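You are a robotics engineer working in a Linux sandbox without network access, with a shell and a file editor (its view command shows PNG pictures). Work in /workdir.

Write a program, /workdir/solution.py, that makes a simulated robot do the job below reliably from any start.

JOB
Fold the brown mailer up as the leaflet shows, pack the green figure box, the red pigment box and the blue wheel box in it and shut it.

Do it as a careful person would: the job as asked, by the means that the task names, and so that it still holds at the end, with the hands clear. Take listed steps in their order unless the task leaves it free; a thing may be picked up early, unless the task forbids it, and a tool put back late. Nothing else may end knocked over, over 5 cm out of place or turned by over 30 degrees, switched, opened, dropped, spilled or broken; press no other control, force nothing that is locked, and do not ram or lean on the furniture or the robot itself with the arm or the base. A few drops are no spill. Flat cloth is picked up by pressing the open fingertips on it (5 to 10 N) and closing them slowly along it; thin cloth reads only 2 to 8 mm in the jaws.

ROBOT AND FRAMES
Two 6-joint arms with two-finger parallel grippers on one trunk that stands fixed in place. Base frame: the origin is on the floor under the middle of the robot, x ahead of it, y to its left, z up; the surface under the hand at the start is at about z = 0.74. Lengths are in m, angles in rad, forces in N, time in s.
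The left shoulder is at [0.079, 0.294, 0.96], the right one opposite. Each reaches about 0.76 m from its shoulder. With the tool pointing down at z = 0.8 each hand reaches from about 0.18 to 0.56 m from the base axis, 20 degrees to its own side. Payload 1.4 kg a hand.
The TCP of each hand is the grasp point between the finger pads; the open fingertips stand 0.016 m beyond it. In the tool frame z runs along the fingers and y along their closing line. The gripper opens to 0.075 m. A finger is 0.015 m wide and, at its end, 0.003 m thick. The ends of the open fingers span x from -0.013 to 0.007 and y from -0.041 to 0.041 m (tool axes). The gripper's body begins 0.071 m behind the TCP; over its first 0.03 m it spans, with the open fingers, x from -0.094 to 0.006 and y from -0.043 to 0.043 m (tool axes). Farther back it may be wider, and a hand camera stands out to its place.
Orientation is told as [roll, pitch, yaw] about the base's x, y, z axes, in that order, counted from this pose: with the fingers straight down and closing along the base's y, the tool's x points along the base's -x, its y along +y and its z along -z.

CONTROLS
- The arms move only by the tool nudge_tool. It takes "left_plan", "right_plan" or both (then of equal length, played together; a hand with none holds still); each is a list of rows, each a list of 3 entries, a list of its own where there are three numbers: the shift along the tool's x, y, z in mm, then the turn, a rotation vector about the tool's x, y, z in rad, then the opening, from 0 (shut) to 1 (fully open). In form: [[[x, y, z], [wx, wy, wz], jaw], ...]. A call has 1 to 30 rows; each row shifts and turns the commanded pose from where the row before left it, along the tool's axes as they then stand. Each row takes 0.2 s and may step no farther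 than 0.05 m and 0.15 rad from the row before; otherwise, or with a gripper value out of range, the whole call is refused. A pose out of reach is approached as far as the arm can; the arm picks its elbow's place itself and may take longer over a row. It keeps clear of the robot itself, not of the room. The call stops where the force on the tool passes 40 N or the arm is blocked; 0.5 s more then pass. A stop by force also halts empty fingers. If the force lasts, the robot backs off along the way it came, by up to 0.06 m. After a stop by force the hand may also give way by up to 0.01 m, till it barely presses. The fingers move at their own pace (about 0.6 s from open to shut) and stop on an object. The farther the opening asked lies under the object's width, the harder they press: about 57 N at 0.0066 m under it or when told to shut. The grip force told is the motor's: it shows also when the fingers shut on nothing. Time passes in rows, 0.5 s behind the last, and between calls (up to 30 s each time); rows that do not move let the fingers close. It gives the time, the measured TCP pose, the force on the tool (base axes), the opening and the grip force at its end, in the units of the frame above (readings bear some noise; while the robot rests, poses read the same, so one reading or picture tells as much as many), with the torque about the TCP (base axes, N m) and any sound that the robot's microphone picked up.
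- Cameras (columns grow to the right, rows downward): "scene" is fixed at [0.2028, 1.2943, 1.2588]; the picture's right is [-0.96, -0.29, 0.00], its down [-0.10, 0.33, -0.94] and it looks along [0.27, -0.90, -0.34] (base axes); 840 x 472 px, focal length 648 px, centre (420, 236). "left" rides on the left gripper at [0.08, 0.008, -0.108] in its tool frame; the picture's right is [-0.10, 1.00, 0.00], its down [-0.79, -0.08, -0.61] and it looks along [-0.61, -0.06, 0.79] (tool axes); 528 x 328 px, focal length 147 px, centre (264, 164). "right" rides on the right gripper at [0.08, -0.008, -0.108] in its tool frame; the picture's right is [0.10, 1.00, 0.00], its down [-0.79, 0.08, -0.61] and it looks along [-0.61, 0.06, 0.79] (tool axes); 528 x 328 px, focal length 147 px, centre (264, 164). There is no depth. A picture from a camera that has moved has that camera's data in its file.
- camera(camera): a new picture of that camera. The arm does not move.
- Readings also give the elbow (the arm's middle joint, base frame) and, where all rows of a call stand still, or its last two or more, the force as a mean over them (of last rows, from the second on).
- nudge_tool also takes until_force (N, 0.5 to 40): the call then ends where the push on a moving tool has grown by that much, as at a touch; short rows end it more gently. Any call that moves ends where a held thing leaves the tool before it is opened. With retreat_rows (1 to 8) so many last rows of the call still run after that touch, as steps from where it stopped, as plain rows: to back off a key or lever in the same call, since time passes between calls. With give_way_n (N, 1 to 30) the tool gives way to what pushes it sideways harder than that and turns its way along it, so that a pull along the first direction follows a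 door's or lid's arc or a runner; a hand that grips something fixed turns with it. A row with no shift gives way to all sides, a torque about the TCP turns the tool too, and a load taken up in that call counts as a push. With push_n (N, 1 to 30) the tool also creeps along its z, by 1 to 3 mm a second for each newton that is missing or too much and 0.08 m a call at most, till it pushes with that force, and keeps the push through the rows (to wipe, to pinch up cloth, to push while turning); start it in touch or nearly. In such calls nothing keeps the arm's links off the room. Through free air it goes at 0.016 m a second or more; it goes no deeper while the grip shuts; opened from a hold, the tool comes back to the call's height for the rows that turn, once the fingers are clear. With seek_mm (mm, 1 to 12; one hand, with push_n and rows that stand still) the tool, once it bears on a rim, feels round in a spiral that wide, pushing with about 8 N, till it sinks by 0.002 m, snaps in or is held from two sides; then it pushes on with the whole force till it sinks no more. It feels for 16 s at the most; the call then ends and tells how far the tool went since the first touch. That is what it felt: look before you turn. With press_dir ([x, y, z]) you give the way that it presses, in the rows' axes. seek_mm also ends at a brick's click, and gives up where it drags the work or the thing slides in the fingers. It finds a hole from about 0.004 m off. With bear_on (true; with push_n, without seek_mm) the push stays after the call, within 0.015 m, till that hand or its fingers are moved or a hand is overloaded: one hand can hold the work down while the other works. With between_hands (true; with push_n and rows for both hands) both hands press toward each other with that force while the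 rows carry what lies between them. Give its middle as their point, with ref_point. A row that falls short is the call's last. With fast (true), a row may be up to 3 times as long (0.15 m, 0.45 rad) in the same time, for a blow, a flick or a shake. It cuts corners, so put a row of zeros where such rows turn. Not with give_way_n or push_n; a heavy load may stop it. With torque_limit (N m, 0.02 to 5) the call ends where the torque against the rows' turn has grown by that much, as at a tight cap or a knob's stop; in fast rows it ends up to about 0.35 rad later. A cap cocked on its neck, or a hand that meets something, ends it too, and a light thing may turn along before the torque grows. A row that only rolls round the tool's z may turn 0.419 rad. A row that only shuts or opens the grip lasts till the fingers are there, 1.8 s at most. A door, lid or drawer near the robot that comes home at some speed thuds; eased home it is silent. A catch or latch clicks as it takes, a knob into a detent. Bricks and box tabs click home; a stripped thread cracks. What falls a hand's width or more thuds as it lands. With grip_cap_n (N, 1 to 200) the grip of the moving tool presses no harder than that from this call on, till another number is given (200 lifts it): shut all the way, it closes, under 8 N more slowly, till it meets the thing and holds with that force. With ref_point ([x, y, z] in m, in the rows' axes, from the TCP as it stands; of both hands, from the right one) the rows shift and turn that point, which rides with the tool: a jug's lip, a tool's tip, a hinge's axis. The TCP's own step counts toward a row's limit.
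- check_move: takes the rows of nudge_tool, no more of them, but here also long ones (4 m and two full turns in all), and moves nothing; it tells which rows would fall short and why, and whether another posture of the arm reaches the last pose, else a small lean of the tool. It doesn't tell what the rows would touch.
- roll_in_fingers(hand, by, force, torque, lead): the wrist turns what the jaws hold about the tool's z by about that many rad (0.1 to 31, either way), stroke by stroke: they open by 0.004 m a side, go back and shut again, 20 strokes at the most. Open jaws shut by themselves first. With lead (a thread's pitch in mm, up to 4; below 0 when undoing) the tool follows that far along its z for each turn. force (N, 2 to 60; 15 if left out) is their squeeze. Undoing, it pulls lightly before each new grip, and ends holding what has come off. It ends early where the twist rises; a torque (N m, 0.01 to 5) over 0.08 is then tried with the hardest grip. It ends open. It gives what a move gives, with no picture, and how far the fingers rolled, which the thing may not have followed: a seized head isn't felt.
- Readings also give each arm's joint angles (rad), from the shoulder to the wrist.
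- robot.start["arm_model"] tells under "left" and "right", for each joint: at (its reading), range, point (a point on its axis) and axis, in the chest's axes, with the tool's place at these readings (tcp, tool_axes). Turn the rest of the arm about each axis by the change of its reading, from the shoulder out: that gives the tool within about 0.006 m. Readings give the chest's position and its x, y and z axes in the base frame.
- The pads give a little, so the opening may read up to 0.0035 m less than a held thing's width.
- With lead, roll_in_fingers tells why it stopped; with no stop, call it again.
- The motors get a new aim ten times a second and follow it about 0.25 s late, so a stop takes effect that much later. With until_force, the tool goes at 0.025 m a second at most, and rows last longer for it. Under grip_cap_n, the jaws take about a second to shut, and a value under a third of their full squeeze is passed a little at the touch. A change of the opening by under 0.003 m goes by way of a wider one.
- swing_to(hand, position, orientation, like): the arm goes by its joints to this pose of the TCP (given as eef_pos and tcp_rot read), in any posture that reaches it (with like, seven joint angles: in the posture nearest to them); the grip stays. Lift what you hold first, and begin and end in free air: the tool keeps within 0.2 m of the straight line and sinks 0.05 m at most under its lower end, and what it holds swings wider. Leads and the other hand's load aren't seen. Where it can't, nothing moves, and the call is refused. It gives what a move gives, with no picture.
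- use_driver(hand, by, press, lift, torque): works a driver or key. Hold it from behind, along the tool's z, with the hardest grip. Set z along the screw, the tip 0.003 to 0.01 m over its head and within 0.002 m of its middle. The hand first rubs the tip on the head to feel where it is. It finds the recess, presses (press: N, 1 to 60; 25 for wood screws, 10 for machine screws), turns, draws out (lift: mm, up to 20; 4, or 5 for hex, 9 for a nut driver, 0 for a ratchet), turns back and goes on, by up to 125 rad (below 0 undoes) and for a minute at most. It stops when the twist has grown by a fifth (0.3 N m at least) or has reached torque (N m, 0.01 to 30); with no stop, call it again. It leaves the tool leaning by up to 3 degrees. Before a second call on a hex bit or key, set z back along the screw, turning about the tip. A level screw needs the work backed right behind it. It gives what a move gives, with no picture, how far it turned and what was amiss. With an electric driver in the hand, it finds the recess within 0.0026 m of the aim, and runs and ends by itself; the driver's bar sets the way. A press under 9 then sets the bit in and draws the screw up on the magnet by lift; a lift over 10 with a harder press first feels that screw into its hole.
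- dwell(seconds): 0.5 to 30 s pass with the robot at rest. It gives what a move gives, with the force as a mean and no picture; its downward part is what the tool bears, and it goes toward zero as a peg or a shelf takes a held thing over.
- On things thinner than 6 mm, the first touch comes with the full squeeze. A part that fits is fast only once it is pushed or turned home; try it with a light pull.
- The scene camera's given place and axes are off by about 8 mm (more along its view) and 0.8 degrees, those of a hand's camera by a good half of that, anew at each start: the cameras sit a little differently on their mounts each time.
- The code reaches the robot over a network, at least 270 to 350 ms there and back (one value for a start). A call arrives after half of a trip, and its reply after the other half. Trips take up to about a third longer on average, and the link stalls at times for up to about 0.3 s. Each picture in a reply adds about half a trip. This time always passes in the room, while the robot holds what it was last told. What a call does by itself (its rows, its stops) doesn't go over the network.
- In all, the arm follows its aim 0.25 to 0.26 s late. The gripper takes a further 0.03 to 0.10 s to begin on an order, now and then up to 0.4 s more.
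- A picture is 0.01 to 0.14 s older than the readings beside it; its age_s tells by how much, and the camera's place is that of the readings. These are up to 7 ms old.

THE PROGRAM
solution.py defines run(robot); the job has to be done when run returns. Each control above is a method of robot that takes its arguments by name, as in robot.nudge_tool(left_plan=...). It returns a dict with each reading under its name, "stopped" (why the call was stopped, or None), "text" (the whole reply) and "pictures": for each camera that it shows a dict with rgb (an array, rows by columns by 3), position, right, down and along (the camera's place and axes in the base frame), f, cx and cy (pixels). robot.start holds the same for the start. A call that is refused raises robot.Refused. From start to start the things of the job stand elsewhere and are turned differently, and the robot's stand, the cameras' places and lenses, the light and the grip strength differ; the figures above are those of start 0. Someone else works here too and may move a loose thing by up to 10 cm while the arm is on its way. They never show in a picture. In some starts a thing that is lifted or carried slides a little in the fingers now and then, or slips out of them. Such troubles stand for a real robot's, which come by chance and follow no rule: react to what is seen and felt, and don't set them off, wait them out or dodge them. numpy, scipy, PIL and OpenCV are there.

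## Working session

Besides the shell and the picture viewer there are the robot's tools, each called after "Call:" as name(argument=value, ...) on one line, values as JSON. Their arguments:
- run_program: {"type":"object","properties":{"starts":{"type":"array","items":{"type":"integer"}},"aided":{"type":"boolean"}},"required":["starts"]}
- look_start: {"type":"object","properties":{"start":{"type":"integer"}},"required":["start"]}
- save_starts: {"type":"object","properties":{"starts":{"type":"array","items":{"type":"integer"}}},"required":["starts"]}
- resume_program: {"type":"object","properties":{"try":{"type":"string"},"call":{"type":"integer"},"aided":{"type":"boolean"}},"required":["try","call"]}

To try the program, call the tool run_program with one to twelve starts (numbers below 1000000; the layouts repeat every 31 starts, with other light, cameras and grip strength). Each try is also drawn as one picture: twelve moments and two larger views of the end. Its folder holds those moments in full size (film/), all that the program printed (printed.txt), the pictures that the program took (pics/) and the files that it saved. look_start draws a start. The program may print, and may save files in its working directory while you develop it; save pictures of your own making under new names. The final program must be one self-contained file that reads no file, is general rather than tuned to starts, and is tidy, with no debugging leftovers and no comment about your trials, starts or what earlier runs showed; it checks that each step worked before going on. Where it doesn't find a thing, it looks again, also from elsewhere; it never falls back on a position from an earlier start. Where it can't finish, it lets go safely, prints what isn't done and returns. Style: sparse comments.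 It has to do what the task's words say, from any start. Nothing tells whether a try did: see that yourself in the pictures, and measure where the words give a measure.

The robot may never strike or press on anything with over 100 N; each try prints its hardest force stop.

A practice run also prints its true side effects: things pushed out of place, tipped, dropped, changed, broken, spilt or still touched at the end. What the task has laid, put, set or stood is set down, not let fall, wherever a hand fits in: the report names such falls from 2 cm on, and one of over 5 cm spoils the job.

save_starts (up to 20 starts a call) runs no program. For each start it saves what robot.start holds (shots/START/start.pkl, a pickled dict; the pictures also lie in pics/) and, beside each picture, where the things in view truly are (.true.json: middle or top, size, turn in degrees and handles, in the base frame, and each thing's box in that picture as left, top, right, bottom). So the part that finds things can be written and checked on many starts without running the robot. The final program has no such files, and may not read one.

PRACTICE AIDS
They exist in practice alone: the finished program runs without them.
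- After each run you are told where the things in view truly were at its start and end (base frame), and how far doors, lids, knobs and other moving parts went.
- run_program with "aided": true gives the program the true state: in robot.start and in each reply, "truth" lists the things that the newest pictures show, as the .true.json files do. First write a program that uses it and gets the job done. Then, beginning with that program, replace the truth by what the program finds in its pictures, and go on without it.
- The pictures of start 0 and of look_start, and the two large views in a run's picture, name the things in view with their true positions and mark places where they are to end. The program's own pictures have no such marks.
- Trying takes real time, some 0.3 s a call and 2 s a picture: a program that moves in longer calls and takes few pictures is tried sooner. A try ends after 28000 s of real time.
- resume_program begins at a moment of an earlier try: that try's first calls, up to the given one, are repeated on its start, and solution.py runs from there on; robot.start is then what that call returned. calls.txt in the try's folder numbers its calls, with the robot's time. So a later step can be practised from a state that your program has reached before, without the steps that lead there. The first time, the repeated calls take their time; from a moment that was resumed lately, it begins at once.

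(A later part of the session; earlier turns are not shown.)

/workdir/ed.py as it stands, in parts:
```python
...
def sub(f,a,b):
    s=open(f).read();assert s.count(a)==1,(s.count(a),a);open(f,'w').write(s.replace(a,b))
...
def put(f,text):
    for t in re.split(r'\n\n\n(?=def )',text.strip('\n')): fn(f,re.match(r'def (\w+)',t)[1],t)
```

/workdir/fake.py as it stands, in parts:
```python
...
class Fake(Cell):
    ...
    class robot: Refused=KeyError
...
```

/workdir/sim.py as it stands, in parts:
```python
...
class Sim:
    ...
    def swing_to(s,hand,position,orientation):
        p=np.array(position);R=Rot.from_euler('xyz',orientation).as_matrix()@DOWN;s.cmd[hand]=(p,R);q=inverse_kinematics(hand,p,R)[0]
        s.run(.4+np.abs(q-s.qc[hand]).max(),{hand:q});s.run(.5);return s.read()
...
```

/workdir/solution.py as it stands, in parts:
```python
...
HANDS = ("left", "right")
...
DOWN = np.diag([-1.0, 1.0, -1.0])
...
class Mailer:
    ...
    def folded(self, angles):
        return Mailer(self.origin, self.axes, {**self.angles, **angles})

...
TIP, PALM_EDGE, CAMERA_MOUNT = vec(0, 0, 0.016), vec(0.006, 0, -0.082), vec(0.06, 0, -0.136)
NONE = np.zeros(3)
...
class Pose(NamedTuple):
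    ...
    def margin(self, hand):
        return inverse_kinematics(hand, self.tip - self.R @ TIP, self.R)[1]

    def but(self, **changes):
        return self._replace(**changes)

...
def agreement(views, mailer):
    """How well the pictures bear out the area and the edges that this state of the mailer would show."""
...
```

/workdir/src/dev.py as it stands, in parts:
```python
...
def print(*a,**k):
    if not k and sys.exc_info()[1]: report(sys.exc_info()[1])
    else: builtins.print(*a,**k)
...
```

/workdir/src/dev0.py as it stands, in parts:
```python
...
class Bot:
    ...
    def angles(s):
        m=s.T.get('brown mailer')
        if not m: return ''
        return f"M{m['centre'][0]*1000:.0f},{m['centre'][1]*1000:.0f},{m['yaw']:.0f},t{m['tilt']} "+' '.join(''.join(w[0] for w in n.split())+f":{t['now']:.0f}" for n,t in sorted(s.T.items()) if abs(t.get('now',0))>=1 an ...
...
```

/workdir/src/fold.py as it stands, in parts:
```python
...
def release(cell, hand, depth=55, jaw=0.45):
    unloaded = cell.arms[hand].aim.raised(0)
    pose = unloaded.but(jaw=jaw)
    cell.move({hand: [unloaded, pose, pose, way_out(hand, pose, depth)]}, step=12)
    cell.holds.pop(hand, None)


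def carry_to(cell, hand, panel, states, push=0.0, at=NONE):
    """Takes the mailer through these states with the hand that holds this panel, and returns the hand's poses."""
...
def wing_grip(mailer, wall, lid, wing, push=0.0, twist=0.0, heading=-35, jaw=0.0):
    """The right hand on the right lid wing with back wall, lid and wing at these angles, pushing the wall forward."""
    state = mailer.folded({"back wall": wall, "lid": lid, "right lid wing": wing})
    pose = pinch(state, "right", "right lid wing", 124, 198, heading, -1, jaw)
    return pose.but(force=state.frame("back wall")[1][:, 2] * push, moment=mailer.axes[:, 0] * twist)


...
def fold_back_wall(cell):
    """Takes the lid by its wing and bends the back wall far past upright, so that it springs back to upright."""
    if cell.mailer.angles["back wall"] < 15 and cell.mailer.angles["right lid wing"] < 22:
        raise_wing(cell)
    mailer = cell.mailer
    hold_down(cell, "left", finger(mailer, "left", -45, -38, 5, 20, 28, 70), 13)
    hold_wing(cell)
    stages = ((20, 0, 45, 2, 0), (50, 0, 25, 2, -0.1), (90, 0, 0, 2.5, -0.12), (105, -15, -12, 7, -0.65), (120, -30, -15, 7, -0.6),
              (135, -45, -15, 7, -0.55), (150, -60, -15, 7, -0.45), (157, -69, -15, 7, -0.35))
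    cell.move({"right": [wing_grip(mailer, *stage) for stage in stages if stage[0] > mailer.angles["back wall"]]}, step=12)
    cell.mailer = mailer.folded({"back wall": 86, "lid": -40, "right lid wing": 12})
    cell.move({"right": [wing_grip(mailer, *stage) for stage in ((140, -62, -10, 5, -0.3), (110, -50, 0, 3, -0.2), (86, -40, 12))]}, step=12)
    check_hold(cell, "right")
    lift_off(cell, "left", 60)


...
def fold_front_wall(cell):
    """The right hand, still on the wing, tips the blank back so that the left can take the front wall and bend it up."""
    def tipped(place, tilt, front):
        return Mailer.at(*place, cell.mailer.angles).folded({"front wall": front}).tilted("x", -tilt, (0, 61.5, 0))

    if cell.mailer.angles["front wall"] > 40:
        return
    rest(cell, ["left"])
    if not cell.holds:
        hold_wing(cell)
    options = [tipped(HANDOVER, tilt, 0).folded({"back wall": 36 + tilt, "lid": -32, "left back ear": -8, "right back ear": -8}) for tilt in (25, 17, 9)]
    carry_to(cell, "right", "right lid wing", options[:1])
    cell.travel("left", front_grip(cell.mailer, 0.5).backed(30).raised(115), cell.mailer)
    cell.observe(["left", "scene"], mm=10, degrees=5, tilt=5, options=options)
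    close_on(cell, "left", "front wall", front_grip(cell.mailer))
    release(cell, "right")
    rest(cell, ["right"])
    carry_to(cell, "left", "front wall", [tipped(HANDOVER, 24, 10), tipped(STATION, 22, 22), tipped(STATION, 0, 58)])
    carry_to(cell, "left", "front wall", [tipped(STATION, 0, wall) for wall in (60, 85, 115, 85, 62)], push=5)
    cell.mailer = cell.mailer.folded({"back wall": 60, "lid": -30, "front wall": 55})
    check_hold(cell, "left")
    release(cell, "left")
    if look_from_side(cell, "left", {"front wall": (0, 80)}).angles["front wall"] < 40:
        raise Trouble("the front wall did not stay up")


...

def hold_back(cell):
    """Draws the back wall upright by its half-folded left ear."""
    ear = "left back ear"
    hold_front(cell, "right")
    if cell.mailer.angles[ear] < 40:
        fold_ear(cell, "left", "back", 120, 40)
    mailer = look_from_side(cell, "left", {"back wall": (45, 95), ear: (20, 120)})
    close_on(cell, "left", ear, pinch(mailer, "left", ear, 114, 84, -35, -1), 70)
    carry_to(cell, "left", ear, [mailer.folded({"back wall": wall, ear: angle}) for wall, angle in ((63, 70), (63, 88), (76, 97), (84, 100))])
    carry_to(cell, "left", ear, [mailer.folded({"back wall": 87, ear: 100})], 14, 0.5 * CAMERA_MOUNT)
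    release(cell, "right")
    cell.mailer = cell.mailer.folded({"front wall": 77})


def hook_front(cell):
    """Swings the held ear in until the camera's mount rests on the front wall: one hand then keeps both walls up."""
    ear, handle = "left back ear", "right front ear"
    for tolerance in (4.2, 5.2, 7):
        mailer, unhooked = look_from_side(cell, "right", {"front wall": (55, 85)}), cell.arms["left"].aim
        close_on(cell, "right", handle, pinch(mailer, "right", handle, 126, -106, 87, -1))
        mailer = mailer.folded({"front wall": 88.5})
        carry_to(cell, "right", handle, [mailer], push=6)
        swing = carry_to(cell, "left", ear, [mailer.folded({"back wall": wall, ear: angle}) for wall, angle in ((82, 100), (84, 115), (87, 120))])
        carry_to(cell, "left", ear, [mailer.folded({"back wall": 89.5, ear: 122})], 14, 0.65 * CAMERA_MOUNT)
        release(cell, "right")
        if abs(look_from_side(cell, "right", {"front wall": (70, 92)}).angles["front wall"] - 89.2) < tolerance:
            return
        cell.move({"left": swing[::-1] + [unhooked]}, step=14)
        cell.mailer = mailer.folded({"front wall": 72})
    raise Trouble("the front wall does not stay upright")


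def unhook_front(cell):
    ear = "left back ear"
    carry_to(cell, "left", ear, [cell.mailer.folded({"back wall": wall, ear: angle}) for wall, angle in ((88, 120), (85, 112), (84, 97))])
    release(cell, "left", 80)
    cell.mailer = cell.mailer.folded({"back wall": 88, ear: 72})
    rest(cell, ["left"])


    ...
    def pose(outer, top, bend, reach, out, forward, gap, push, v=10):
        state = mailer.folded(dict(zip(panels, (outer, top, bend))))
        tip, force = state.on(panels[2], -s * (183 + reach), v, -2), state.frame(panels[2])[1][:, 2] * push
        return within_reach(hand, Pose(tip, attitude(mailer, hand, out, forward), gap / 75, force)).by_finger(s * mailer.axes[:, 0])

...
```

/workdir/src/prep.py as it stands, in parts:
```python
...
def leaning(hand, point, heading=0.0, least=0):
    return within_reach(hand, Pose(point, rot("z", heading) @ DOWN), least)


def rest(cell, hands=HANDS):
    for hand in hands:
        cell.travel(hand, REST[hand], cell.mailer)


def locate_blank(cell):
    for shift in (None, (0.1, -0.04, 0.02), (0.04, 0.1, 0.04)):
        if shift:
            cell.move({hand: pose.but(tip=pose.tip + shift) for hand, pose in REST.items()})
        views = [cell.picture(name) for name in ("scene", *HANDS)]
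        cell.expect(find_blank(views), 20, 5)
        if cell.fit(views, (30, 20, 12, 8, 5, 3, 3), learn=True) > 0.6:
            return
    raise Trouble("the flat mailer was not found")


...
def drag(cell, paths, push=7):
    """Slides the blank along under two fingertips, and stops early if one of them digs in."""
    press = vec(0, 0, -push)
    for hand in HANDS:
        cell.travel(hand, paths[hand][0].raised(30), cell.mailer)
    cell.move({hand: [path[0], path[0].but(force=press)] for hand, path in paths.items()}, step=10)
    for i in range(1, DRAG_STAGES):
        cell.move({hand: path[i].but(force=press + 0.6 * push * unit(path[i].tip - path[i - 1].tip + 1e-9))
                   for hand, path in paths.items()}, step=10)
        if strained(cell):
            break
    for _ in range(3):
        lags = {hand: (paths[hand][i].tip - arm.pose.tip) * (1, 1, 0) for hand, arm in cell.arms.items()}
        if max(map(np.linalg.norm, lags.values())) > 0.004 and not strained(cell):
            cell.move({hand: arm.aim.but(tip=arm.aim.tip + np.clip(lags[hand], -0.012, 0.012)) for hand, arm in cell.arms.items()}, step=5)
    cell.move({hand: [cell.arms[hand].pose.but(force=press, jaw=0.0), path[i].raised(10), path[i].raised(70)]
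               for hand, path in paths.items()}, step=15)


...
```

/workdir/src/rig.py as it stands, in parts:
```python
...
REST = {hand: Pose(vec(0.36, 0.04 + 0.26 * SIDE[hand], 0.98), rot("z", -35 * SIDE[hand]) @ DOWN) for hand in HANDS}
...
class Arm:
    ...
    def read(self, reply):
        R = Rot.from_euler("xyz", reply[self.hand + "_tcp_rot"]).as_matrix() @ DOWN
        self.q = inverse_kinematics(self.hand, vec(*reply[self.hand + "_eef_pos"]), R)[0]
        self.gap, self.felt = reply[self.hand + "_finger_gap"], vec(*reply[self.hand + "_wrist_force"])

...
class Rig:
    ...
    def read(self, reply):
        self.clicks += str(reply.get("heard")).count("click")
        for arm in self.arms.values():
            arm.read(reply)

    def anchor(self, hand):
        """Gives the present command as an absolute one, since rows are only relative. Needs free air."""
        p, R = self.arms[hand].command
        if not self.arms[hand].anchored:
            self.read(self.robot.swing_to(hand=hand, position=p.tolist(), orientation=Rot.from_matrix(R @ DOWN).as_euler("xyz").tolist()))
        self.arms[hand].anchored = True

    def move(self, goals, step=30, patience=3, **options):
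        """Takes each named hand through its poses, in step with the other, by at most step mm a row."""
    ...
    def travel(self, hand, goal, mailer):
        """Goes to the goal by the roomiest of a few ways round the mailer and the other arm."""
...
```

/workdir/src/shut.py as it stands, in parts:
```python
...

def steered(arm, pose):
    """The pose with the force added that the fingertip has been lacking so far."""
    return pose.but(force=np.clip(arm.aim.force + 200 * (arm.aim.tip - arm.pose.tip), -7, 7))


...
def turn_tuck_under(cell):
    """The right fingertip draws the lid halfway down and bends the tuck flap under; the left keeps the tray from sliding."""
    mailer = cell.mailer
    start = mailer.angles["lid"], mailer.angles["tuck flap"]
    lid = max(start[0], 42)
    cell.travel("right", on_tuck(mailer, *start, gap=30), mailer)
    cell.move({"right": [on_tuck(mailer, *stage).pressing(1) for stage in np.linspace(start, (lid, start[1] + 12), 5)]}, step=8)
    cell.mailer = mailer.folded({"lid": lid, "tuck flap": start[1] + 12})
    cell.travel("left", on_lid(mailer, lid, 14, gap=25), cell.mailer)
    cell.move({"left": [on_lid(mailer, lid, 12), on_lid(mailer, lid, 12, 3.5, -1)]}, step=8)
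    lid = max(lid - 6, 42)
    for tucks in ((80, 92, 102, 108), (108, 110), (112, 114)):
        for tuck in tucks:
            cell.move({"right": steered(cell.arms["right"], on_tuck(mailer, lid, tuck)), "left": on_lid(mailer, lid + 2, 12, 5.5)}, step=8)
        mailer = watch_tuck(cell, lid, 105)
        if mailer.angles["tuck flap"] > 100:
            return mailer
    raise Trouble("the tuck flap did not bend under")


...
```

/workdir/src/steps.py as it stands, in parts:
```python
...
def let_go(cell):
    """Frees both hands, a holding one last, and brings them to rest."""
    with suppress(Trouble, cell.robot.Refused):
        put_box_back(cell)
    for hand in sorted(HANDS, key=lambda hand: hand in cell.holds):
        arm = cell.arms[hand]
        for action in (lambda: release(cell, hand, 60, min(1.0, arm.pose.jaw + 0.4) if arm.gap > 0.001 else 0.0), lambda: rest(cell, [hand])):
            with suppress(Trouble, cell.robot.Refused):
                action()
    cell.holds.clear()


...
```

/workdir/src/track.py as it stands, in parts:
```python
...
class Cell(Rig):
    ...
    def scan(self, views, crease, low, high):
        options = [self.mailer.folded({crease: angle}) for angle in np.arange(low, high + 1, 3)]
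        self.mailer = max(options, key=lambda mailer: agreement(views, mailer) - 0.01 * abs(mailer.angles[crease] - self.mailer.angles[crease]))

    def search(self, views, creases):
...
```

```bash
cd /workdir && python - <<'E'
from ed import *
sub('src/prep.py','''    for shift in (None, (0.1, -0.04, 0.02), (0.04, 0.1, 0.04)):
        if shift:
            cell.move({hand: pose.but(tip=pose.tip + shift) for hand, pose in REST.items()})
''','''    for shift in (None, (0.1, -0.04, 0), (0.04, 0.1, 0.02)):
        for hand in HANDS if shift else ():
            cell.travel(hand, leaning(hand, REST[hand].tip + shift), cell.mailer)
''')
sub('src/rig.py','''        p, R = self.arms[hand].command
        if not self.arms[hand].anchored:
            self.read(self.robot.swing_to(hand=hand, position=p.tolist(), orientation=Rot.from_matrix(R @ DOWN).as_euler("xyz").tolist()))
        self.arms[hand].anchored = True
''','''        arm = self.arms[hand]
        if not arm.anchored:
            p, R = arm.command
            orientation = Rot.from_matrix(R @ DOWN).as_euler("xyz")
            self.read(self.robot.swing_to(hand=hand, position=p.tolist(), orientation=orientation.tolist()))
            arm.anchored = True
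''')
sub('src/track.py','''        options = [self.mailer.folded({crease: angle}) for angle in np.arange(low, high + 1, 3)]
        self.mailer = max(options, key=lambda mailer: agreement(views, mailer) - 0.01 * abs(mailer.angles[crease] - self.mailer.angles[crease]))
''','''        expected = self.mailer.angles[crease]
        options = [self.mailer.folded({crease: angle}) for angle in np.arange(low, high + 1, 3)]
        self.mailer = max(options, key=lambda mailer: agreement(views, mailer) - 0.01 * abs(mailer.angles[crease] - expected))
''')
sub('src/prep.py','''        lags = {hand: (paths[hand][i].tip - arm.pose.tip) * (1, 1, 0) for hand, arm in cell.arms.items()}''','''        lags = {hand: np.clip(paths[hand][i].tip - arm.pose.tip, -0.012, 0.012) * (1, 1, 0) for hand, arm in cell.arms.items()}''')
sub('src/prep.py','np.clip(lags[hand], -0.012, 0.012)','lags[hand]')
sub('src/fold.py','''    cell.move({"right": [wing_grip(mailer, *stage) for stage in ((140, -62, -10, 5, -0.3), (110, -50, 0, 3, -0.2), (86, -40, 12))]}, step=12)
''','''    stages = ((140, -62, -10, 5, -0.3), (110, -50, 0, 3, -0.2), (86, -40, 12))
    cell.move({"right": [wing_grip(mailer, *stage) for stage in stages]}, step=12)
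''')
sub('src/fold.py','''"right back ear": -8}) for tilt in (25, 17, 9)]''','''"right back ear": -8})
               for tilt in (25, 17, 9)]''')
sub('src/fold.py','def hold_back(cell):','''def steer_by_ear(cell, stages, push=0.0, at=NONE):
    """The left hand, on the left back ear, takes the back wall and that ear through these pairs of angles."""
    states = [cell.mailer.folded({"back wall": wall, "left back ear": ear}) for wall, ear in stages]
    return carry_to(cell, "left", "left back ear", states, push, at)


def hold_back(cell):''')
sub('src/fold.py','''    carry_to(cell, "left", ear, [mailer.folded({"back wall": wall, ear: angle}) for wall, angle in ((63, 70), (63, 88), (76, 97), (84, 100))])
    carry_to(cell, "left", ear, [mailer.folded({"back wall": 87, ear: 100})], 14, 0.5 * CAMERA_MOUNT)
''','''    steer_by_ear(cell, [(63, 70), (63, 88), (76, 97), (84, 100)])
    steer_by_ear(cell, [(87, 100)], 14, 0.5 * CAMERA_MOUNT)
''')
sub('src/fold.py','''        swing = carry_to(cell, "left", ear, [mailer.folded({"back wall": wall, ear: angle}) for wall, angle in ((82, 100), (84, 115), (87, 120))])
        carry_to(cell, "left", ear, [mailer.folded({"back wall": 89.5, ear: 122})], 14, 0.65 * CAMERA_MOUNT)
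''','''        swing = steer_by_ear(cell, [(82, 100), (84, 115), (87, 120)])
        steer_by_ear(cell, [(89.5, 122)], 14, 0.65 * CAMERA_MOUNT)
''')
sub('src/fold.py','''    ear, handle = "left back ear", "right front ear"
''','''    handle = "right front ear"
''')
put('src/fold.py','''
def unhook_front(cell):
    steer_by_ear(cell, [(88, 120), (85, 112), (84, 97)])
    release(cell, "left", 80)
    cell.mailer = cell.mailer.folded({"back wall": 88, "left back ear": 72})
    rest(cell, ["left"])
''')
sub('src/shut.py','''def steered(arm, pose):
    """The pose with the force added that the fingertip has been lacking so far."""
''','''def steered(cell, pose):
    """The pose with the force added that the right fingertip has been lacking so far."""
    arm = cell.arms["right"]
''')
s=open('src/shut.py').read().replace('steered(cell.arms["right"], ','steered(cell, ');open('src/shut.py','w').write(s)
sub('src/steps.py','''        for action in (lambda: release(cell, hand, 60, min(1.0, arm.pose.jaw + 0.4) if arm.gap > 0.001 else 0.0), lambda: rest(cell, [hand])):
            with suppress(Trouble, cell.robot.Refused):
                action()
''','''        with suppress(Trouble, cell.robot.Refused):
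            release(cell, hand, 60, min(1.0, arm.pose.jaw + 0.4) if arm.gap > 0.001 else 0.0)
        with suppress(Trouble, cell.robot.Refused):
            rest(cell, [hand])
''')
E
./final; python - <<'E'
exec(open('/workdir/solution.py').read())
for sh in ((0.1, -0.04, 0), (0.04, 0.1, 0.02)): print([round(float(leaning(h,p.tip+sh).margin(h)),2) for h,p in REST.items()])
E
python pl.py "[('',(0,0,0),3,10)]"; cp -r src bak/src_120
```

```text
[0.17, 0.17]
[0.13, 0.13]
 (0, 0, 0)
  5.hook_front arm2(carry_to)
  5.roll_side arm-5(roll_side)
  5.unhook_fro arm-4(carry_to)
  7.rest card2(rest~)
```

Call:
run_program(starts=[122,123,124,125,126,127,128,129,130,131])

```text
start 122: the program ran to its end; ended at 1150 s after 504 calls; force stops 0; side effects: none; picture: runs/120_start122/film.png
truly, at the start (base frame, m): brown mailer middle [0.428, 0.084, 0.741], turned -31.0 degrees; green figure box middle [0.315, -0.237, 0.748], turned -70.0 degrees; brown mailer inside top [0.43, 0.087, 0.743], turned -31.0 degrees; red pigment box middle [0.719, -0.209, 0.748], turned 85.0 degrees; blue wheel box middle [0.514, -0.283, 0.748], turned 5.0 degrees; brown mailer left front ear middle [0.269, 0.066, 0.741], turned to -0.0 degrees (shut 90.0, open 0.0); brown mailer left outer wall middle [0.308, 0.156, 0.741], turned to -0.0 degrees (shut 90.0, open 0.0); brown mailer left wall top middle [0.273, 0.176, 0.741], turned to 0.0 degrees (shut 90.0, open 0.0); brown mailer left inner wall middle [0.24, 0.196, 0.741], turned to 0.0 degrees (shut 90.0, open 0.0); brown mailer front wall middle [0.378, 0.0, 0.741], turned to 0.0 degrees (shut 90.0, open 0.0); brown mailer left back ear middle [0.368, 0.232, 0.741], turned to 0.0 degrees (shut 90.0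, open 0.0); brown mailer back wall middle [0.478, 0.168, 0.741], turned to -0.0 degrees (shut 90.0, open 0.0); brown mailer right front ear middle [0.488, -0.065, 0.741], turned to -0.0 degrees (shut 90.0, open 0.0); brown mailer left lid wing middle [0.425, 0.312, 0.741], turned to 0.0 degrees (shut 90.0, open 0.0); brown mailer right outer wall middle [0.548, 0.012, 0.741], turned to 0.0 degrees (shut 90.0, open 0.0); brown mailer lid middle [0.528, 0.251, 0.741], turned to -0.0 degrees (shut 90.0, open 0.0)
truly, at the end (base frame, m): brown mailer right wall top middle [0.423, -0.106, 0.815], turned to 88.7 degrees (shut 90.0, open 0.0); brown mailer right outer wall middle [0.423, -0.11, 0.778], turned to 89.6 degrees (shut 90.0, open 0.0); brown mailer right inner wall middle [0.423, -0.103, 0.779], turned to 90.7 degrees (shut 90.0, open 0.0); brown mailer left wall top middle [0.431, 0.094, 0.815], turned to 86.4 degrees (shut 90.0, open 0.0); brown mailer lid middle [0.427, -0.006, 0.812], turned to 91.2 degrees (shut 90.0, open 0.0); brown mailer left front ear middle [0.393, 0.095, 0.779], turned to 89.5 degrees (shut 90.0, open 0.0); brown mailer left outer wall middle [0.431, 0.097, 0.778], turned to 89.6 degrees (shut 90.0, open 0.0); brown mailer left lid wing middle [0.431, 0.086, 0.785], turned to 89.2 degrees (shut 90.0, open 0.0); brown mailer left inner wall middle [0.43, 0.09, 0.779], turned to 93.0 degrees (shut 90.0, open 0.0); brown mailer front wall middle [0.362, -0.004, 0.778], turned to 84.1 degrees (shut 90.0, open 0.0); brown mailer tuck flap middle [0.368, -0.004, 0.777], turned to 88.4 degrees (shut 90.0, open 0.0)
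truly, parts that move: brown mailer left front ear turns from 90 (shut) to 0 (open) degrees: -0 at the start, -0 to 167.7 on the way, 89.5 at the end; brown mailer left outer wall turns from 90 (shut) to 0 (open) degrees: -0 at the start, -0 to 90.3 on the way, 89.6 at the end; brown mailer left wall top turns from 90 (shut) to 0 (open) degrees: 0 at the start, 0 to 90.4 on the way, 86.4 at the end; brown mailer left inner wall turns from 90 (shut) to 0 (open) degrees: 0 at the start, -0.1 to 111.3 on the way, 93 at the end; brown mailer front wall turns from 90 (shut) to 0 (open) degrees: 0 at the start, 0 to 88.4 on the way, 84.1 at the end; brown mailer left back ear turns from 90 (shut) to 0 (open) degrees: 0 at the start, -10.9 to 121.1 on the way, 89.6 at the end; brown mailer back wall turns from 90 (shut) to 0 (open) degrees: -0 at the start, -0.2 to 147.9 on the way, 91 at the end; brown mailer right front ear turns from 90 (shut) to 0 (open) degrees: -0 at the start, -0 to 167.4 on the way, 89.6 at the end
The mailer is folded, packed and shut.

start 123: the program ran to its end; ended at 1144 s after 483 calls; force stops 0; side effects: none; picture: runs/120_start123/film.png
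truly, at the start (base frame, m): brown mailer middle [0.393, 0.214, 0.741], turned -72.0 degrees; green figure box middle [0.341, -0.248, 0.748], turned -20.0 degrees; brown mailer inside top [0.397, 0.215, 0.743], turned -72.0 degrees; red pigment box middle [0.307, -0.045, 0.748], turned 180.0 degrees; blue wheel box middle [0.535, -0.087, 0.748], turned -172.0 degrees; brown mailer front wall middle [0.3, 0.184, 0.741], turned to 0.0 degrees (shut 90.0, open 0.0); brown mailer right front ear middle [0.34, 0.063, 0.741], turned to -0.0 degrees (shut 90.0, open 0.0); brown mailer left front ear middle [0.262, 0.306, 0.741], turned to -0.0 degrees (shut 90.0, open 0.0); brown mailer right outer wall middle [0.436, 0.081, 0.741], turned to 0.0 degrees (shut 90.0, open 0.0); brown mailer left outer wall middle [0.351, 0.347, 0.741], turned to 0.0 degrees (shut 90.0, open 0.0); brown mailer right wall top middle [0.448, 0.043, 0.741], turned to 0.0 degrees (shut 90.0, open 0.0); brown mailer back wall middle [0.487, 0.244, 0.741], turned to -0.0 degrees (shut 90.0, open 0.0); brown mailer left wall top middle [0.339, 0.385, 0.741], turned to 0.0 degrees (shut 90.0, open 0.0); brown mailer right inner wall middle [0.46, 0.005, 0.741], turned to 0.0 degrees (shut 90.0, open 0.0); brown mailer right back ear middle [0.524, 0.122, 0.741], turned to 0.0 degrees (shut 90.0, open 0.0); brown mailer left back ear middle [0.446, 0.365, 0.741], turned to 0.0 degrees (shut 90.0, open 0.0)
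truly, at the end (base frame, m): brown mailer right wall top middle [0.393, -0.094, 0.815], turned to 89.0 degrees (shut 90.0, open 0.0); brown mailer right outer wall middle [0.393, -0.098, 0.778], turned to 89.6 degrees (shut 90.0, open 0.0); brown mailer right lid wing middle [0.394, -0.086, 0.785], turned to 89.2 degrees (shut 90.0, open 0.0); brown mailer right inner wall middle [0.393, -0.09, 0.779], turned to 90.4 degrees (shut 90.0, open 0.0); brown mailer left wall top middle [0.392, 0.106, 0.815], turned to 88.8 degrees (shut 90.0, open 0.0); brown mailer lid middle [0.393, 0.006, 0.812], turned to 91.2 degrees (shut 90.0, open 0.0); brown mailer left front ear middle [0.355, 0.106, 0.779], turned to 89.6 degrees (shut 90.0, open 0.0); brown mailer left outer wall middle [0.392, 0.109, 0.778], turned to 89.6 degrees (shut 90.0, open 0.0); brown mailer left lid wing middle [0.393, 0.098, 0.785], turned to 89.2 degrees (shut 90.0, open 0.0); brown mailer left inner wall middle [0.392, 0.102, 0.779], turned to 90.7 degrees (shut 90.0, open 0.0); brown mailer front wall middle [0.327, 0.006, 0.778], turned to 84.2 degrees (shut 90.0, open 0.0); brown mailer tuck flap middle [0.334, 0.006, 0.777], turned to 88.4 degrees (shut 90.0, open 0.0)
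truly, parts that move: brown mailer front wall turns from 90 (shut) to 0 (open) degrees: 0 at the start, -1.3 to 88.9 on the way, 84.2 at the end; brown mailer right front ear turns from 90 (shut) to 0 (open) degrees: -0 at the start, -0 to 168.5 on the way, 89.6 at the end; brown mailer left front ear turns from 90 (shut) to 0 (open) degrees: -0 at the start, -0 to 166.5 on the way, 89.6 at the end; brown mailer right outer wall turns from 90 (shut) to 0 (open) degrees: 0 at the start, 0 to 90.3 on the way, 89.6 at the end; brown mailer left outer wall turns from 90 (shut) to 0 (open) degrees: 0 at the start, 0 to 90.3 on the way, 89.6 at the end; brown mailer right wall top turns from 90 (shut) to 0 (open) degrees: 0 at the start, 0 to 99 on the way, 89 at the end; brown mailer back wall turns from 90 (shut) to 0 (open) degrees: -0 at the start, -0.1 to 148.8 on the way, 91 at the end; brown mailer left wall top turns from 90 (shut) to 0 (open) degrees: 0 at the start, 0 to 90.6 on the way, 88.8 at the end
The mailer is folded, packed and shut.

start 124: the program ran to its end; ended at 1247 s after 541 calls; force stops 0; side effects: none; picture: runs/120_start124/film.png
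truly, at the start (base frame, m): brown mailer middle [0.447, 0.229, 0.741], turned -88.0 degrees; green figure box middle [0.452, -0.269, 0.748], turned 14.0 degrees; brown mailer inside top [0.451, 0.229, 0.743], turned -88.0 degrees; red pigment box middle [0.625, 0.008, 0.748], turned -155.0 degrees; blue wheel box middle [0.608, -0.127, 0.748], turned -157.0 degrees; brown mailer right front ear middle [0.355, 0.098, 0.741], turned to -0.0 degrees (shut 90.0, open 0.0); brown mailer front wall middle [0.349, 0.226, 0.741], turned to 0.0 degrees (shut 90.0, open 0.0); brown mailer right inner wall middle [0.455, 0.01, 0.741], turned to 0.0 degrees (shut 90.0, open 0.0); brown mailer right wall top middle [0.454, 0.049, 0.741], turned to 0.0 degrees (shut 90.0, open 0.0); brown mailer right outer wall middle [0.452, 0.089, 0.741], turned to 0.0 degrees (shut 90.0, open 0.0); brown mailer left front ear middle [0.346, 0.353, 0.741], turned to -0.0 degrees (shut 90.0, open 0.0); brown mailer right back ear middle [0.548, 0.105, 0.741], turned to 0.0 degrees (shut 90.0, open 0.0); brown mailer back wall middle [0.545, 0.233, 0.741], turned to -0.0 degrees (shut 90.0, open 0.0); brown mailer left outer wall middle [0.442, 0.369, 0.741], turned to 0.0 degrees (shut 90.0, open 0.0); brown mailer left wall top middle [0.441, 0.409, 0.741], turned to 0.0 degrees (shut 90.0, open 0.0); brown mailer left back ear middle [0.539, 0.36, 0.741], turned to 0.0 degrees (shut 90.0, open 0.0)
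truly, at the end (base frame, m): brown mailer middle [0.407, -0.015, 0.741], turned -111.0 degrees; green figure box middle [0.395, -0.028, 0.751], turned 69.0 degrees; brown mailer inside top [0.41, -0.016, 0.743], turned -111.0 degrees; red pigment box middle [0.543, -0.32, 0.748], turned -178.0 degrees; blue wheel box middle [0.451, -0.324, 0.748], turned 180.0 degrees; brown mailer right lid wing middle [0.456, -0.161, 0.866], turned to 11.6 degrees (shut 90.0, open 0.0); brown mailer right wall top middle [0.37, -0.108, 0.815], turned to 89.1 degrees (shut 90.0, open 0.0); brown mailer right back ear middle [0.405, -0.122, 0.779], turned to 89.5 degrees (shut 90.0, open 0.0); brown mailer right outer wall middle [0.369, -0.111, 0.778], turned to 89.6 degrees (shut 90.0, open 0.0); brown mailer right inner wall middle [0.372, -0.105, 0.779], turned to 90.3 degrees (shut 90.0, open 0.0); brown mailer right front ear middle [0.336, -0.095, 0.779], turned to 89.5 degrees (shut 90.0, open 0.0); brown mailer tuck flap middle [0.554, -0.072, 0.938], turned to 0.1 degrees (shut 90.0, open 0.0); brown mailer lid middle [0.503, -0.052, 0.863], turned to -30.1 degrees (shut 90.0, open 0.0); brown mailer left wall top middle [0.443, 0.079, 0.815], turned to 81.8 degrees (shut 90.0, open 0.0); brown mailer back wall middle [0.467, -0.038, 0.778], turned to 84.4 degrees (shut 90.0, open 0.0); brown mailer left front ear middle [0.408, 0.092, 0.779], turned to 89.5 degrees (shut 90.0, open 0.0)
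truly, parts that move: brown mailer right front ear turns from 90 (shut) to 0 (open) degrees: -0 at the start, -0 to 165.3 on the way, 89.5 at the end; brown mailer front wall turns from 90 (shut) to 0 (open) degrees: 0 at the start, 0 to 89.3 on the way, 84.3 at the end; brown mailer right inner wall turns from 90 (shut) to 0 (open) degrees: 0 at the start, 0 to 107.7 on the way, 90.3 at the end; brown mailer right wall top turns from 90 (shut) to 0 (open) degrees: 0 at the start, -0.2 to 99 on the way, 89.1 at the end; brown mailer right outer wall turns from 90 (shut) to 0 (open) degrees: 0 at the start, -0.1 to 90.1 on the way, 89.6 at the end; brown mailer left front ear turns from 90 (shut) to 0 (open) degrees: -0 at the start, -0 to 163.2 on the way, 89.5 at the end; brown mailer right back ear turns from 90 (shut) to 0 (open) degrees: 0 at the start, -29.1 to 164.5 on the way, 89.5 at the end; brown mailer back wall turns from 90 (shut) to 0 (open) degrees: -0 at the start, -0.1 to 148.5 on the way, 84.4 at the end
Could not pack the boxes: the mailer does not look as expected
Could not pack the boxes: the mailer does not look as expected
Could not pack the boxes: the mailer does not look as expected
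Could not pack the boxes: the mailer does not look as expected
Not done: pack the boxes; fold the lid's wings and tuck flap; shut the lid

start 125: the program ran to its end; ended at 1627 s after 732 calls; force stops 0; side effects: none; picture: runs/120_start125/film.png
truly, at the start (base frame, m): brown mailer middle [0.431, 0.276, 0.741], turned -57.0 degrees; green figure box middle [0.294, -0.232, 0.748], turned 125.0 degrees; brown mailer inside top [0.434, 0.278, 0.743], turned -57.0 degrees; red pigment box middle [0.395, -0.161, 0.748], turned 93.0 degrees; blue wheel box middle [0.492, -0.067, 0.748], turned -57.0 degrees; brown mailer front wall middle [0.348, 0.223, 0.741], turned to 0.0 degrees (shut 90.0, open 0.0); brown mailer left front ear middle [0.281, 0.331, 0.741], turned to -0.0 degrees (shut 90.0, open 0.0); brown mailer right front ear middle [0.418, 0.116, 0.741], turned to -0.0 degrees (shut 90.0, open 0.0); brown mailer left outer wall middle [0.355, 0.394, 0.741], turned to 0.0 degrees (shut 90.0, open 0.0); brown mailer right outer wall middle [0.506, 0.158, 0.741], turned to 0.0 degrees (shut 90.0, open 0.0); brown mailer left wall top middle [0.334, 0.427, 0.741], turned to 0.0 degrees (shut 90.0, open 0.0); brown mailer back wall middle [0.513, 0.329, 0.741], turned to -0.0 degrees (shut 90.0, open 0.0); brown mailer right wall top middle [0.527, 0.124, 0.741], turned to 0.0 degrees (shut 90.0, open 0.0); brown mailer left inner wall middle [0.313, 0.46, 0.741], turned to 0.0 degrees (shut 90.0, open 0.0); brown mailer left back ear middle [0.444, 0.435, 0.741], turned to 0.0 degrees (shut 90.0, open 0.0); brown mailer right back ear middle [0.581, 0.22, 0.741], turned to 0.0 degrees (shut 90.0, open 0.0)
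truly, at the end (base frame, m): brown mailer middle [0.275, -0.024, 0.741], turned -76.0 degrees; green figure box middle [0.264, -0.035, 0.751], turned -78.0 degrees; brown mailer inside top [0.279, -0.023, 0.743], turned -76.0 degrees; red pigment box middle [0.267, -0.039, 0.767], turned 102.0 degrees; blue wheel box middle [0.266, -0.037, 0.783], turned 102.0 degrees; brown mailer right lid wing middle [0.331, -0.115, 0.874], turned to 68.8 degrees (shut 90.0, open 0.0); brown mailer right wall top middle [0.299, -0.121, 0.815], turned to 88.5 degrees (shut 90.0, open 0.0); brown mailer tuck flap middle [0.297, -0.018, 0.934], turned to 87.1 degrees (shut 90.0, open 0.0); brown mailer right outer wall middle [0.3, -0.124, 0.778], turned to 89.6 degrees (shut 90.0, open 0.0); brown mailer lid middle [0.331, -0.01, 0.874], turned to 1.1 degrees (shut 90.0, open 0.0); brown mailer right inner wall middle [0.298, -0.117, 0.779], turned to 91.0 degrees (shut 90.0, open 0.0); brown mailer right front ear middle [0.263, -0.13, 0.779], turned to 89.7 degrees (shut 90.0, open 0.0); brown mailer left lid wing middle [0.282, 0.074, 0.874], turned to 87.2 degrees (shut 90.0, open 0.0); brown mailer back wall middle [0.334, -0.009, 0.778], turned to 91.0 degrees (shut 90.0, open 0.0); brown mailer left wall top middle [0.25, 0.073, 0.815], turned to 87.0 degrees (shut 90.0, open 0.0); brown mailer front wall middle [0.212, -0.04, 0.778], turned to 84.1 degrees (shut 90.0, open 0.0)
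truly, parts that move: brown mailer front wall turns from 90 (shut) to 0 (open) degrees: 0 at the start, -0.1 to 90 on the way, 84.1 at the end; brown mailer left front ear turns from 90 (shut) to 0 (open) degrees: -0 at the start, -0 to 167.4 on the way, 89.6 at the end; brown mailer right front ear turns from 90 (shut) to 0 (open) degrees: -0 at the start, -0.1 to 168.6 on the way, 89.7 at the end; brown mailer left outer wall turns from 90 (shut) to 0 (open) degrees: 0 at the start, 0 to 90.3 on the way, 89.6 at the end; brown mailer right outer wall turns from 90 (shut) to 0 (open) degrees: 0 at the start, -0.1 to 90 on the way, 89.6 at the end; brown mailer left wall top turns from 90 (shut) to 0 (open) degrees: 0 at the start, -0.4 to 90.7 on the way, 87 at the end; brown mailer back wall turns from 90 (shut) to 0 (open) degrees: -0 at the start, -0.2 to 146.4 on the way, 91 at the end; brown mailer right wall top turns from 90 (shut) to 0 (open) degrees: 0 at the start, -0.2 to 97.7 on the way, 88.5 at the end
Could not slide the mailer into reach: a pose is out of the left arm's reach
Could not shut the lid: the tuck flap did not bend under
Could not shut the lid: an arm fell short
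Could not shut the lid: the mailer does not look as expected
Could not shut the lid: the mailer does not look as expected
Not done: shut the lid

start 126: the program ran to its end; ended at 1141 s after 493 calls; force stops 0; side effects: none; picture: runs/120_start126/film.png
truly, at the start (base frame, m): brown mailer middle [0.431, 0.233, 0.741], turned -121.0 degrees; green figure box middle [0.629, -0.153, 0.748], turned -55.0 degrees; brown mailer inside top [0.434, 0.231, 0.743], turned -121.0 degrees; red pigment box middle [0.442, -0.216, 0.748], turned -139.0 degrees; blue wheel box middle [0.426, -0.122, 0.748], turned 175.0 degrees; brown mailer right front ear middle [0.282, 0.173, 0.741], turned to -0.0 degrees (shut 90.0, open 0.0); brown mailer right outer wall middle [0.359, 0.113, 0.741], turned to 0.0 degrees (shut 90.0, open 0.0); brown mailer right wall top middle [0.339, 0.079, 0.741], turned to 0.0 degrees (shut 90.0, open 0.0); brown mailer right inner wall middle [0.319, 0.045, 0.741], turned to 0.0 degrees (shut 90.0, open 0.0); brown mailer front wall middle [0.347, 0.283, 0.741], turned to 0.0 degrees (shut 90.0, open 0.0); brown mailer right back ear middle [0.449, 0.074, 0.741], turned to 0.0 degrees (shut 90.0, open 0.0); brown mailer back wall middle [0.515, 0.183, 0.741], turned to -0.0 degrees (shut 90.0, open 0.0); brown mailer right lid wing middle [0.537, 0.031, 0.741], turned to 0.0 degrees (shut 90.0, open 0.0); brown mailer left front ear middle [0.413, 0.392, 0.741], turned to -0.0 degrees (shut 90.0, open 0.0); brown mailer left outer wall middle [0.502, 0.354, 0.741], turned to 0.0 degrees (shut 90.0, open 0.0); brown mailer lid middle [0.598, 0.134, 0.741], turned to -0.0 degrees (shut 90.0, open 0.0)
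truly, at the end (base frame, m): brown mailer right wall top middle [0.425, -0.092, 0.815], turned to 88.2 degrees (shut 90.0, open 0.0); brown mailer right front ear middle [0.387, -0.092, 0.779], turned to 89.6 degrees (shut 90.0, open 0.0); brown mailer right outer wall middle [0.425, -0.095, 0.778], turned to 89.6 degrees (shut 90.0, open 0.0); brown mailer right inner wall middle [0.425, -0.088, 0.779], turned to 91.2 degrees (shut 90.0, open 0.0); brown mailer left wall top middle [0.424, 0.109, 0.815], turned to 87.3 degrees (shut 90.0, open 0.0); brown mailer lid middle [0.425, 0.008, 0.812], turned to 91.2 degrees (shut 90.0, open 0.0); brown mailer left front ear middle [0.387, 0.108, 0.779], turned to 89.6 degrees (shut 90.0, open 0.0); brown mailer left outer wall middle [0.424, 0.112, 0.778], turned to 89.6 degrees (shut 90.0, open 0.0); brown mailer left lid wing middle [0.426, 0.101, 0.785], turned to 89.2 degrees (shut 90.0, open 0.0); brown mailer left inner wall middle [0.424, 0.105, 0.779], turned to 92.1 degrees (shut 90.0, open 0.0); brown mailer front wall middle [0.359, 0.008, 0.778], turned to 84.1 degrees (shut 90.0, open 0.0); brown mailer tuck flap middle [0.365, 0.008, 0.777], turned to 88.4 degrees (shut 90.0, open 0.0)
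truly, parts that move: brown mailer right front ear turns from 90 (shut) to 0 (open) degrees: -0 at the start, -0 to 164.3 on the way, 89.6 at the end; brown mailer right outer wall turns from 90 (shut) to 0 (open) degrees: 0 at the start, -0.2 to 90 on the way, 89.6 at the end; brown mailer right wall top turns from 90 (shut) to 0 (open) degrees: 0 at the start, 0 to 98.1 on the way, 88.2 at the end; brown mailer right inner wall turns from 90 (shut) to 0 (open) degrees: 0 at the start, 0 to 109.4 on the way, 91.2 at the end; brown mailer front wall turns from 90 (shut) to 0 (open) degrees: 0 at the start, 0 to 88.4 on the way, 84.1 at the end; brown mailer right back ear turns from 90 (shut) to 0 (open) degrees: 0 at the start, -26.5 to 169.8 on the way, 89.6 at the end; brown mailer back wall turns from 90 (shut) to 0 (open) degrees: -0 at the start, -0.1 to 147.4 on the way, 91 at the end; brown mailer right lid wing turns from 90 (shut) to 0 (open) degrees: 0 at the start, -10 to 157.7 on the way, 89.2 at the end
The mailer is folded, packed and shut.

start 127: the program ran to its end; ended at 1134 s after 483 calls; force stops 0; side effects: none; picture: runs/120_start127/film.png
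truly, at the start (base frame, m): brown mailer middle [0.443, 0.162, 0.741], turned -122.0 degrees; green figure box middle [0.293, -0.166, 0.748], turned -56.0 degrees; brown mailer inside top [0.446, 0.16, 0.743], turned -122.0 degrees; red pigment box middle [0.422, -0.204, 0.748], turned 141.0 degrees; blue wheel box middle [0.665, -0.14, 0.748], turned 108.0 degrees; brown mailer right inner wall middle [0.326, -0.024, 0.741], turned to 0.0 degrees (shut 90.0, open 0.0); brown mailer right front ear middle [0.293, 0.105, 0.741], turned to -0.0 degrees (shut 90.0, open 0.0); brown mailer right wall top middle [0.347, 0.009, 0.741], turned to 0.0 degrees (shut 90.0, open 0.0); brown mailer front wall middle [0.36, 0.214, 0.741], turned to 0.0 degrees (shut 90.0, open 0.0); brown mailer right outer wall middle [0.368, 0.043, 0.741], turned to 0.0 degrees (shut 90.0, open 0.0); brown mailer right back ear middle [0.457, 0.002, 0.741], turned to 0.0 degrees (shut 90.0, open 0.0); brown mailer back wall middle [0.526, 0.11, 0.741], turned to -0.0 degrees (shut 90.0, open 0.0); brown mailer right lid wing middle [0.544, -0.042, 0.741], turned to 0.0 degrees (shut 90.0, open 0.0); brown mailer left front ear middle [0.428, 0.321, 0.741], turned to -0.0 degrees (shut 90.0, open 0.0); brown mailer left outer wall middle [0.517, 0.281, 0.741], turned to 0.0 degrees (shut 90.0, open 0.0); brown mailer left wall top middle [0.538, 0.314, 0.741], turned to 0.0 degrees (shut 90.0, open 0.0)
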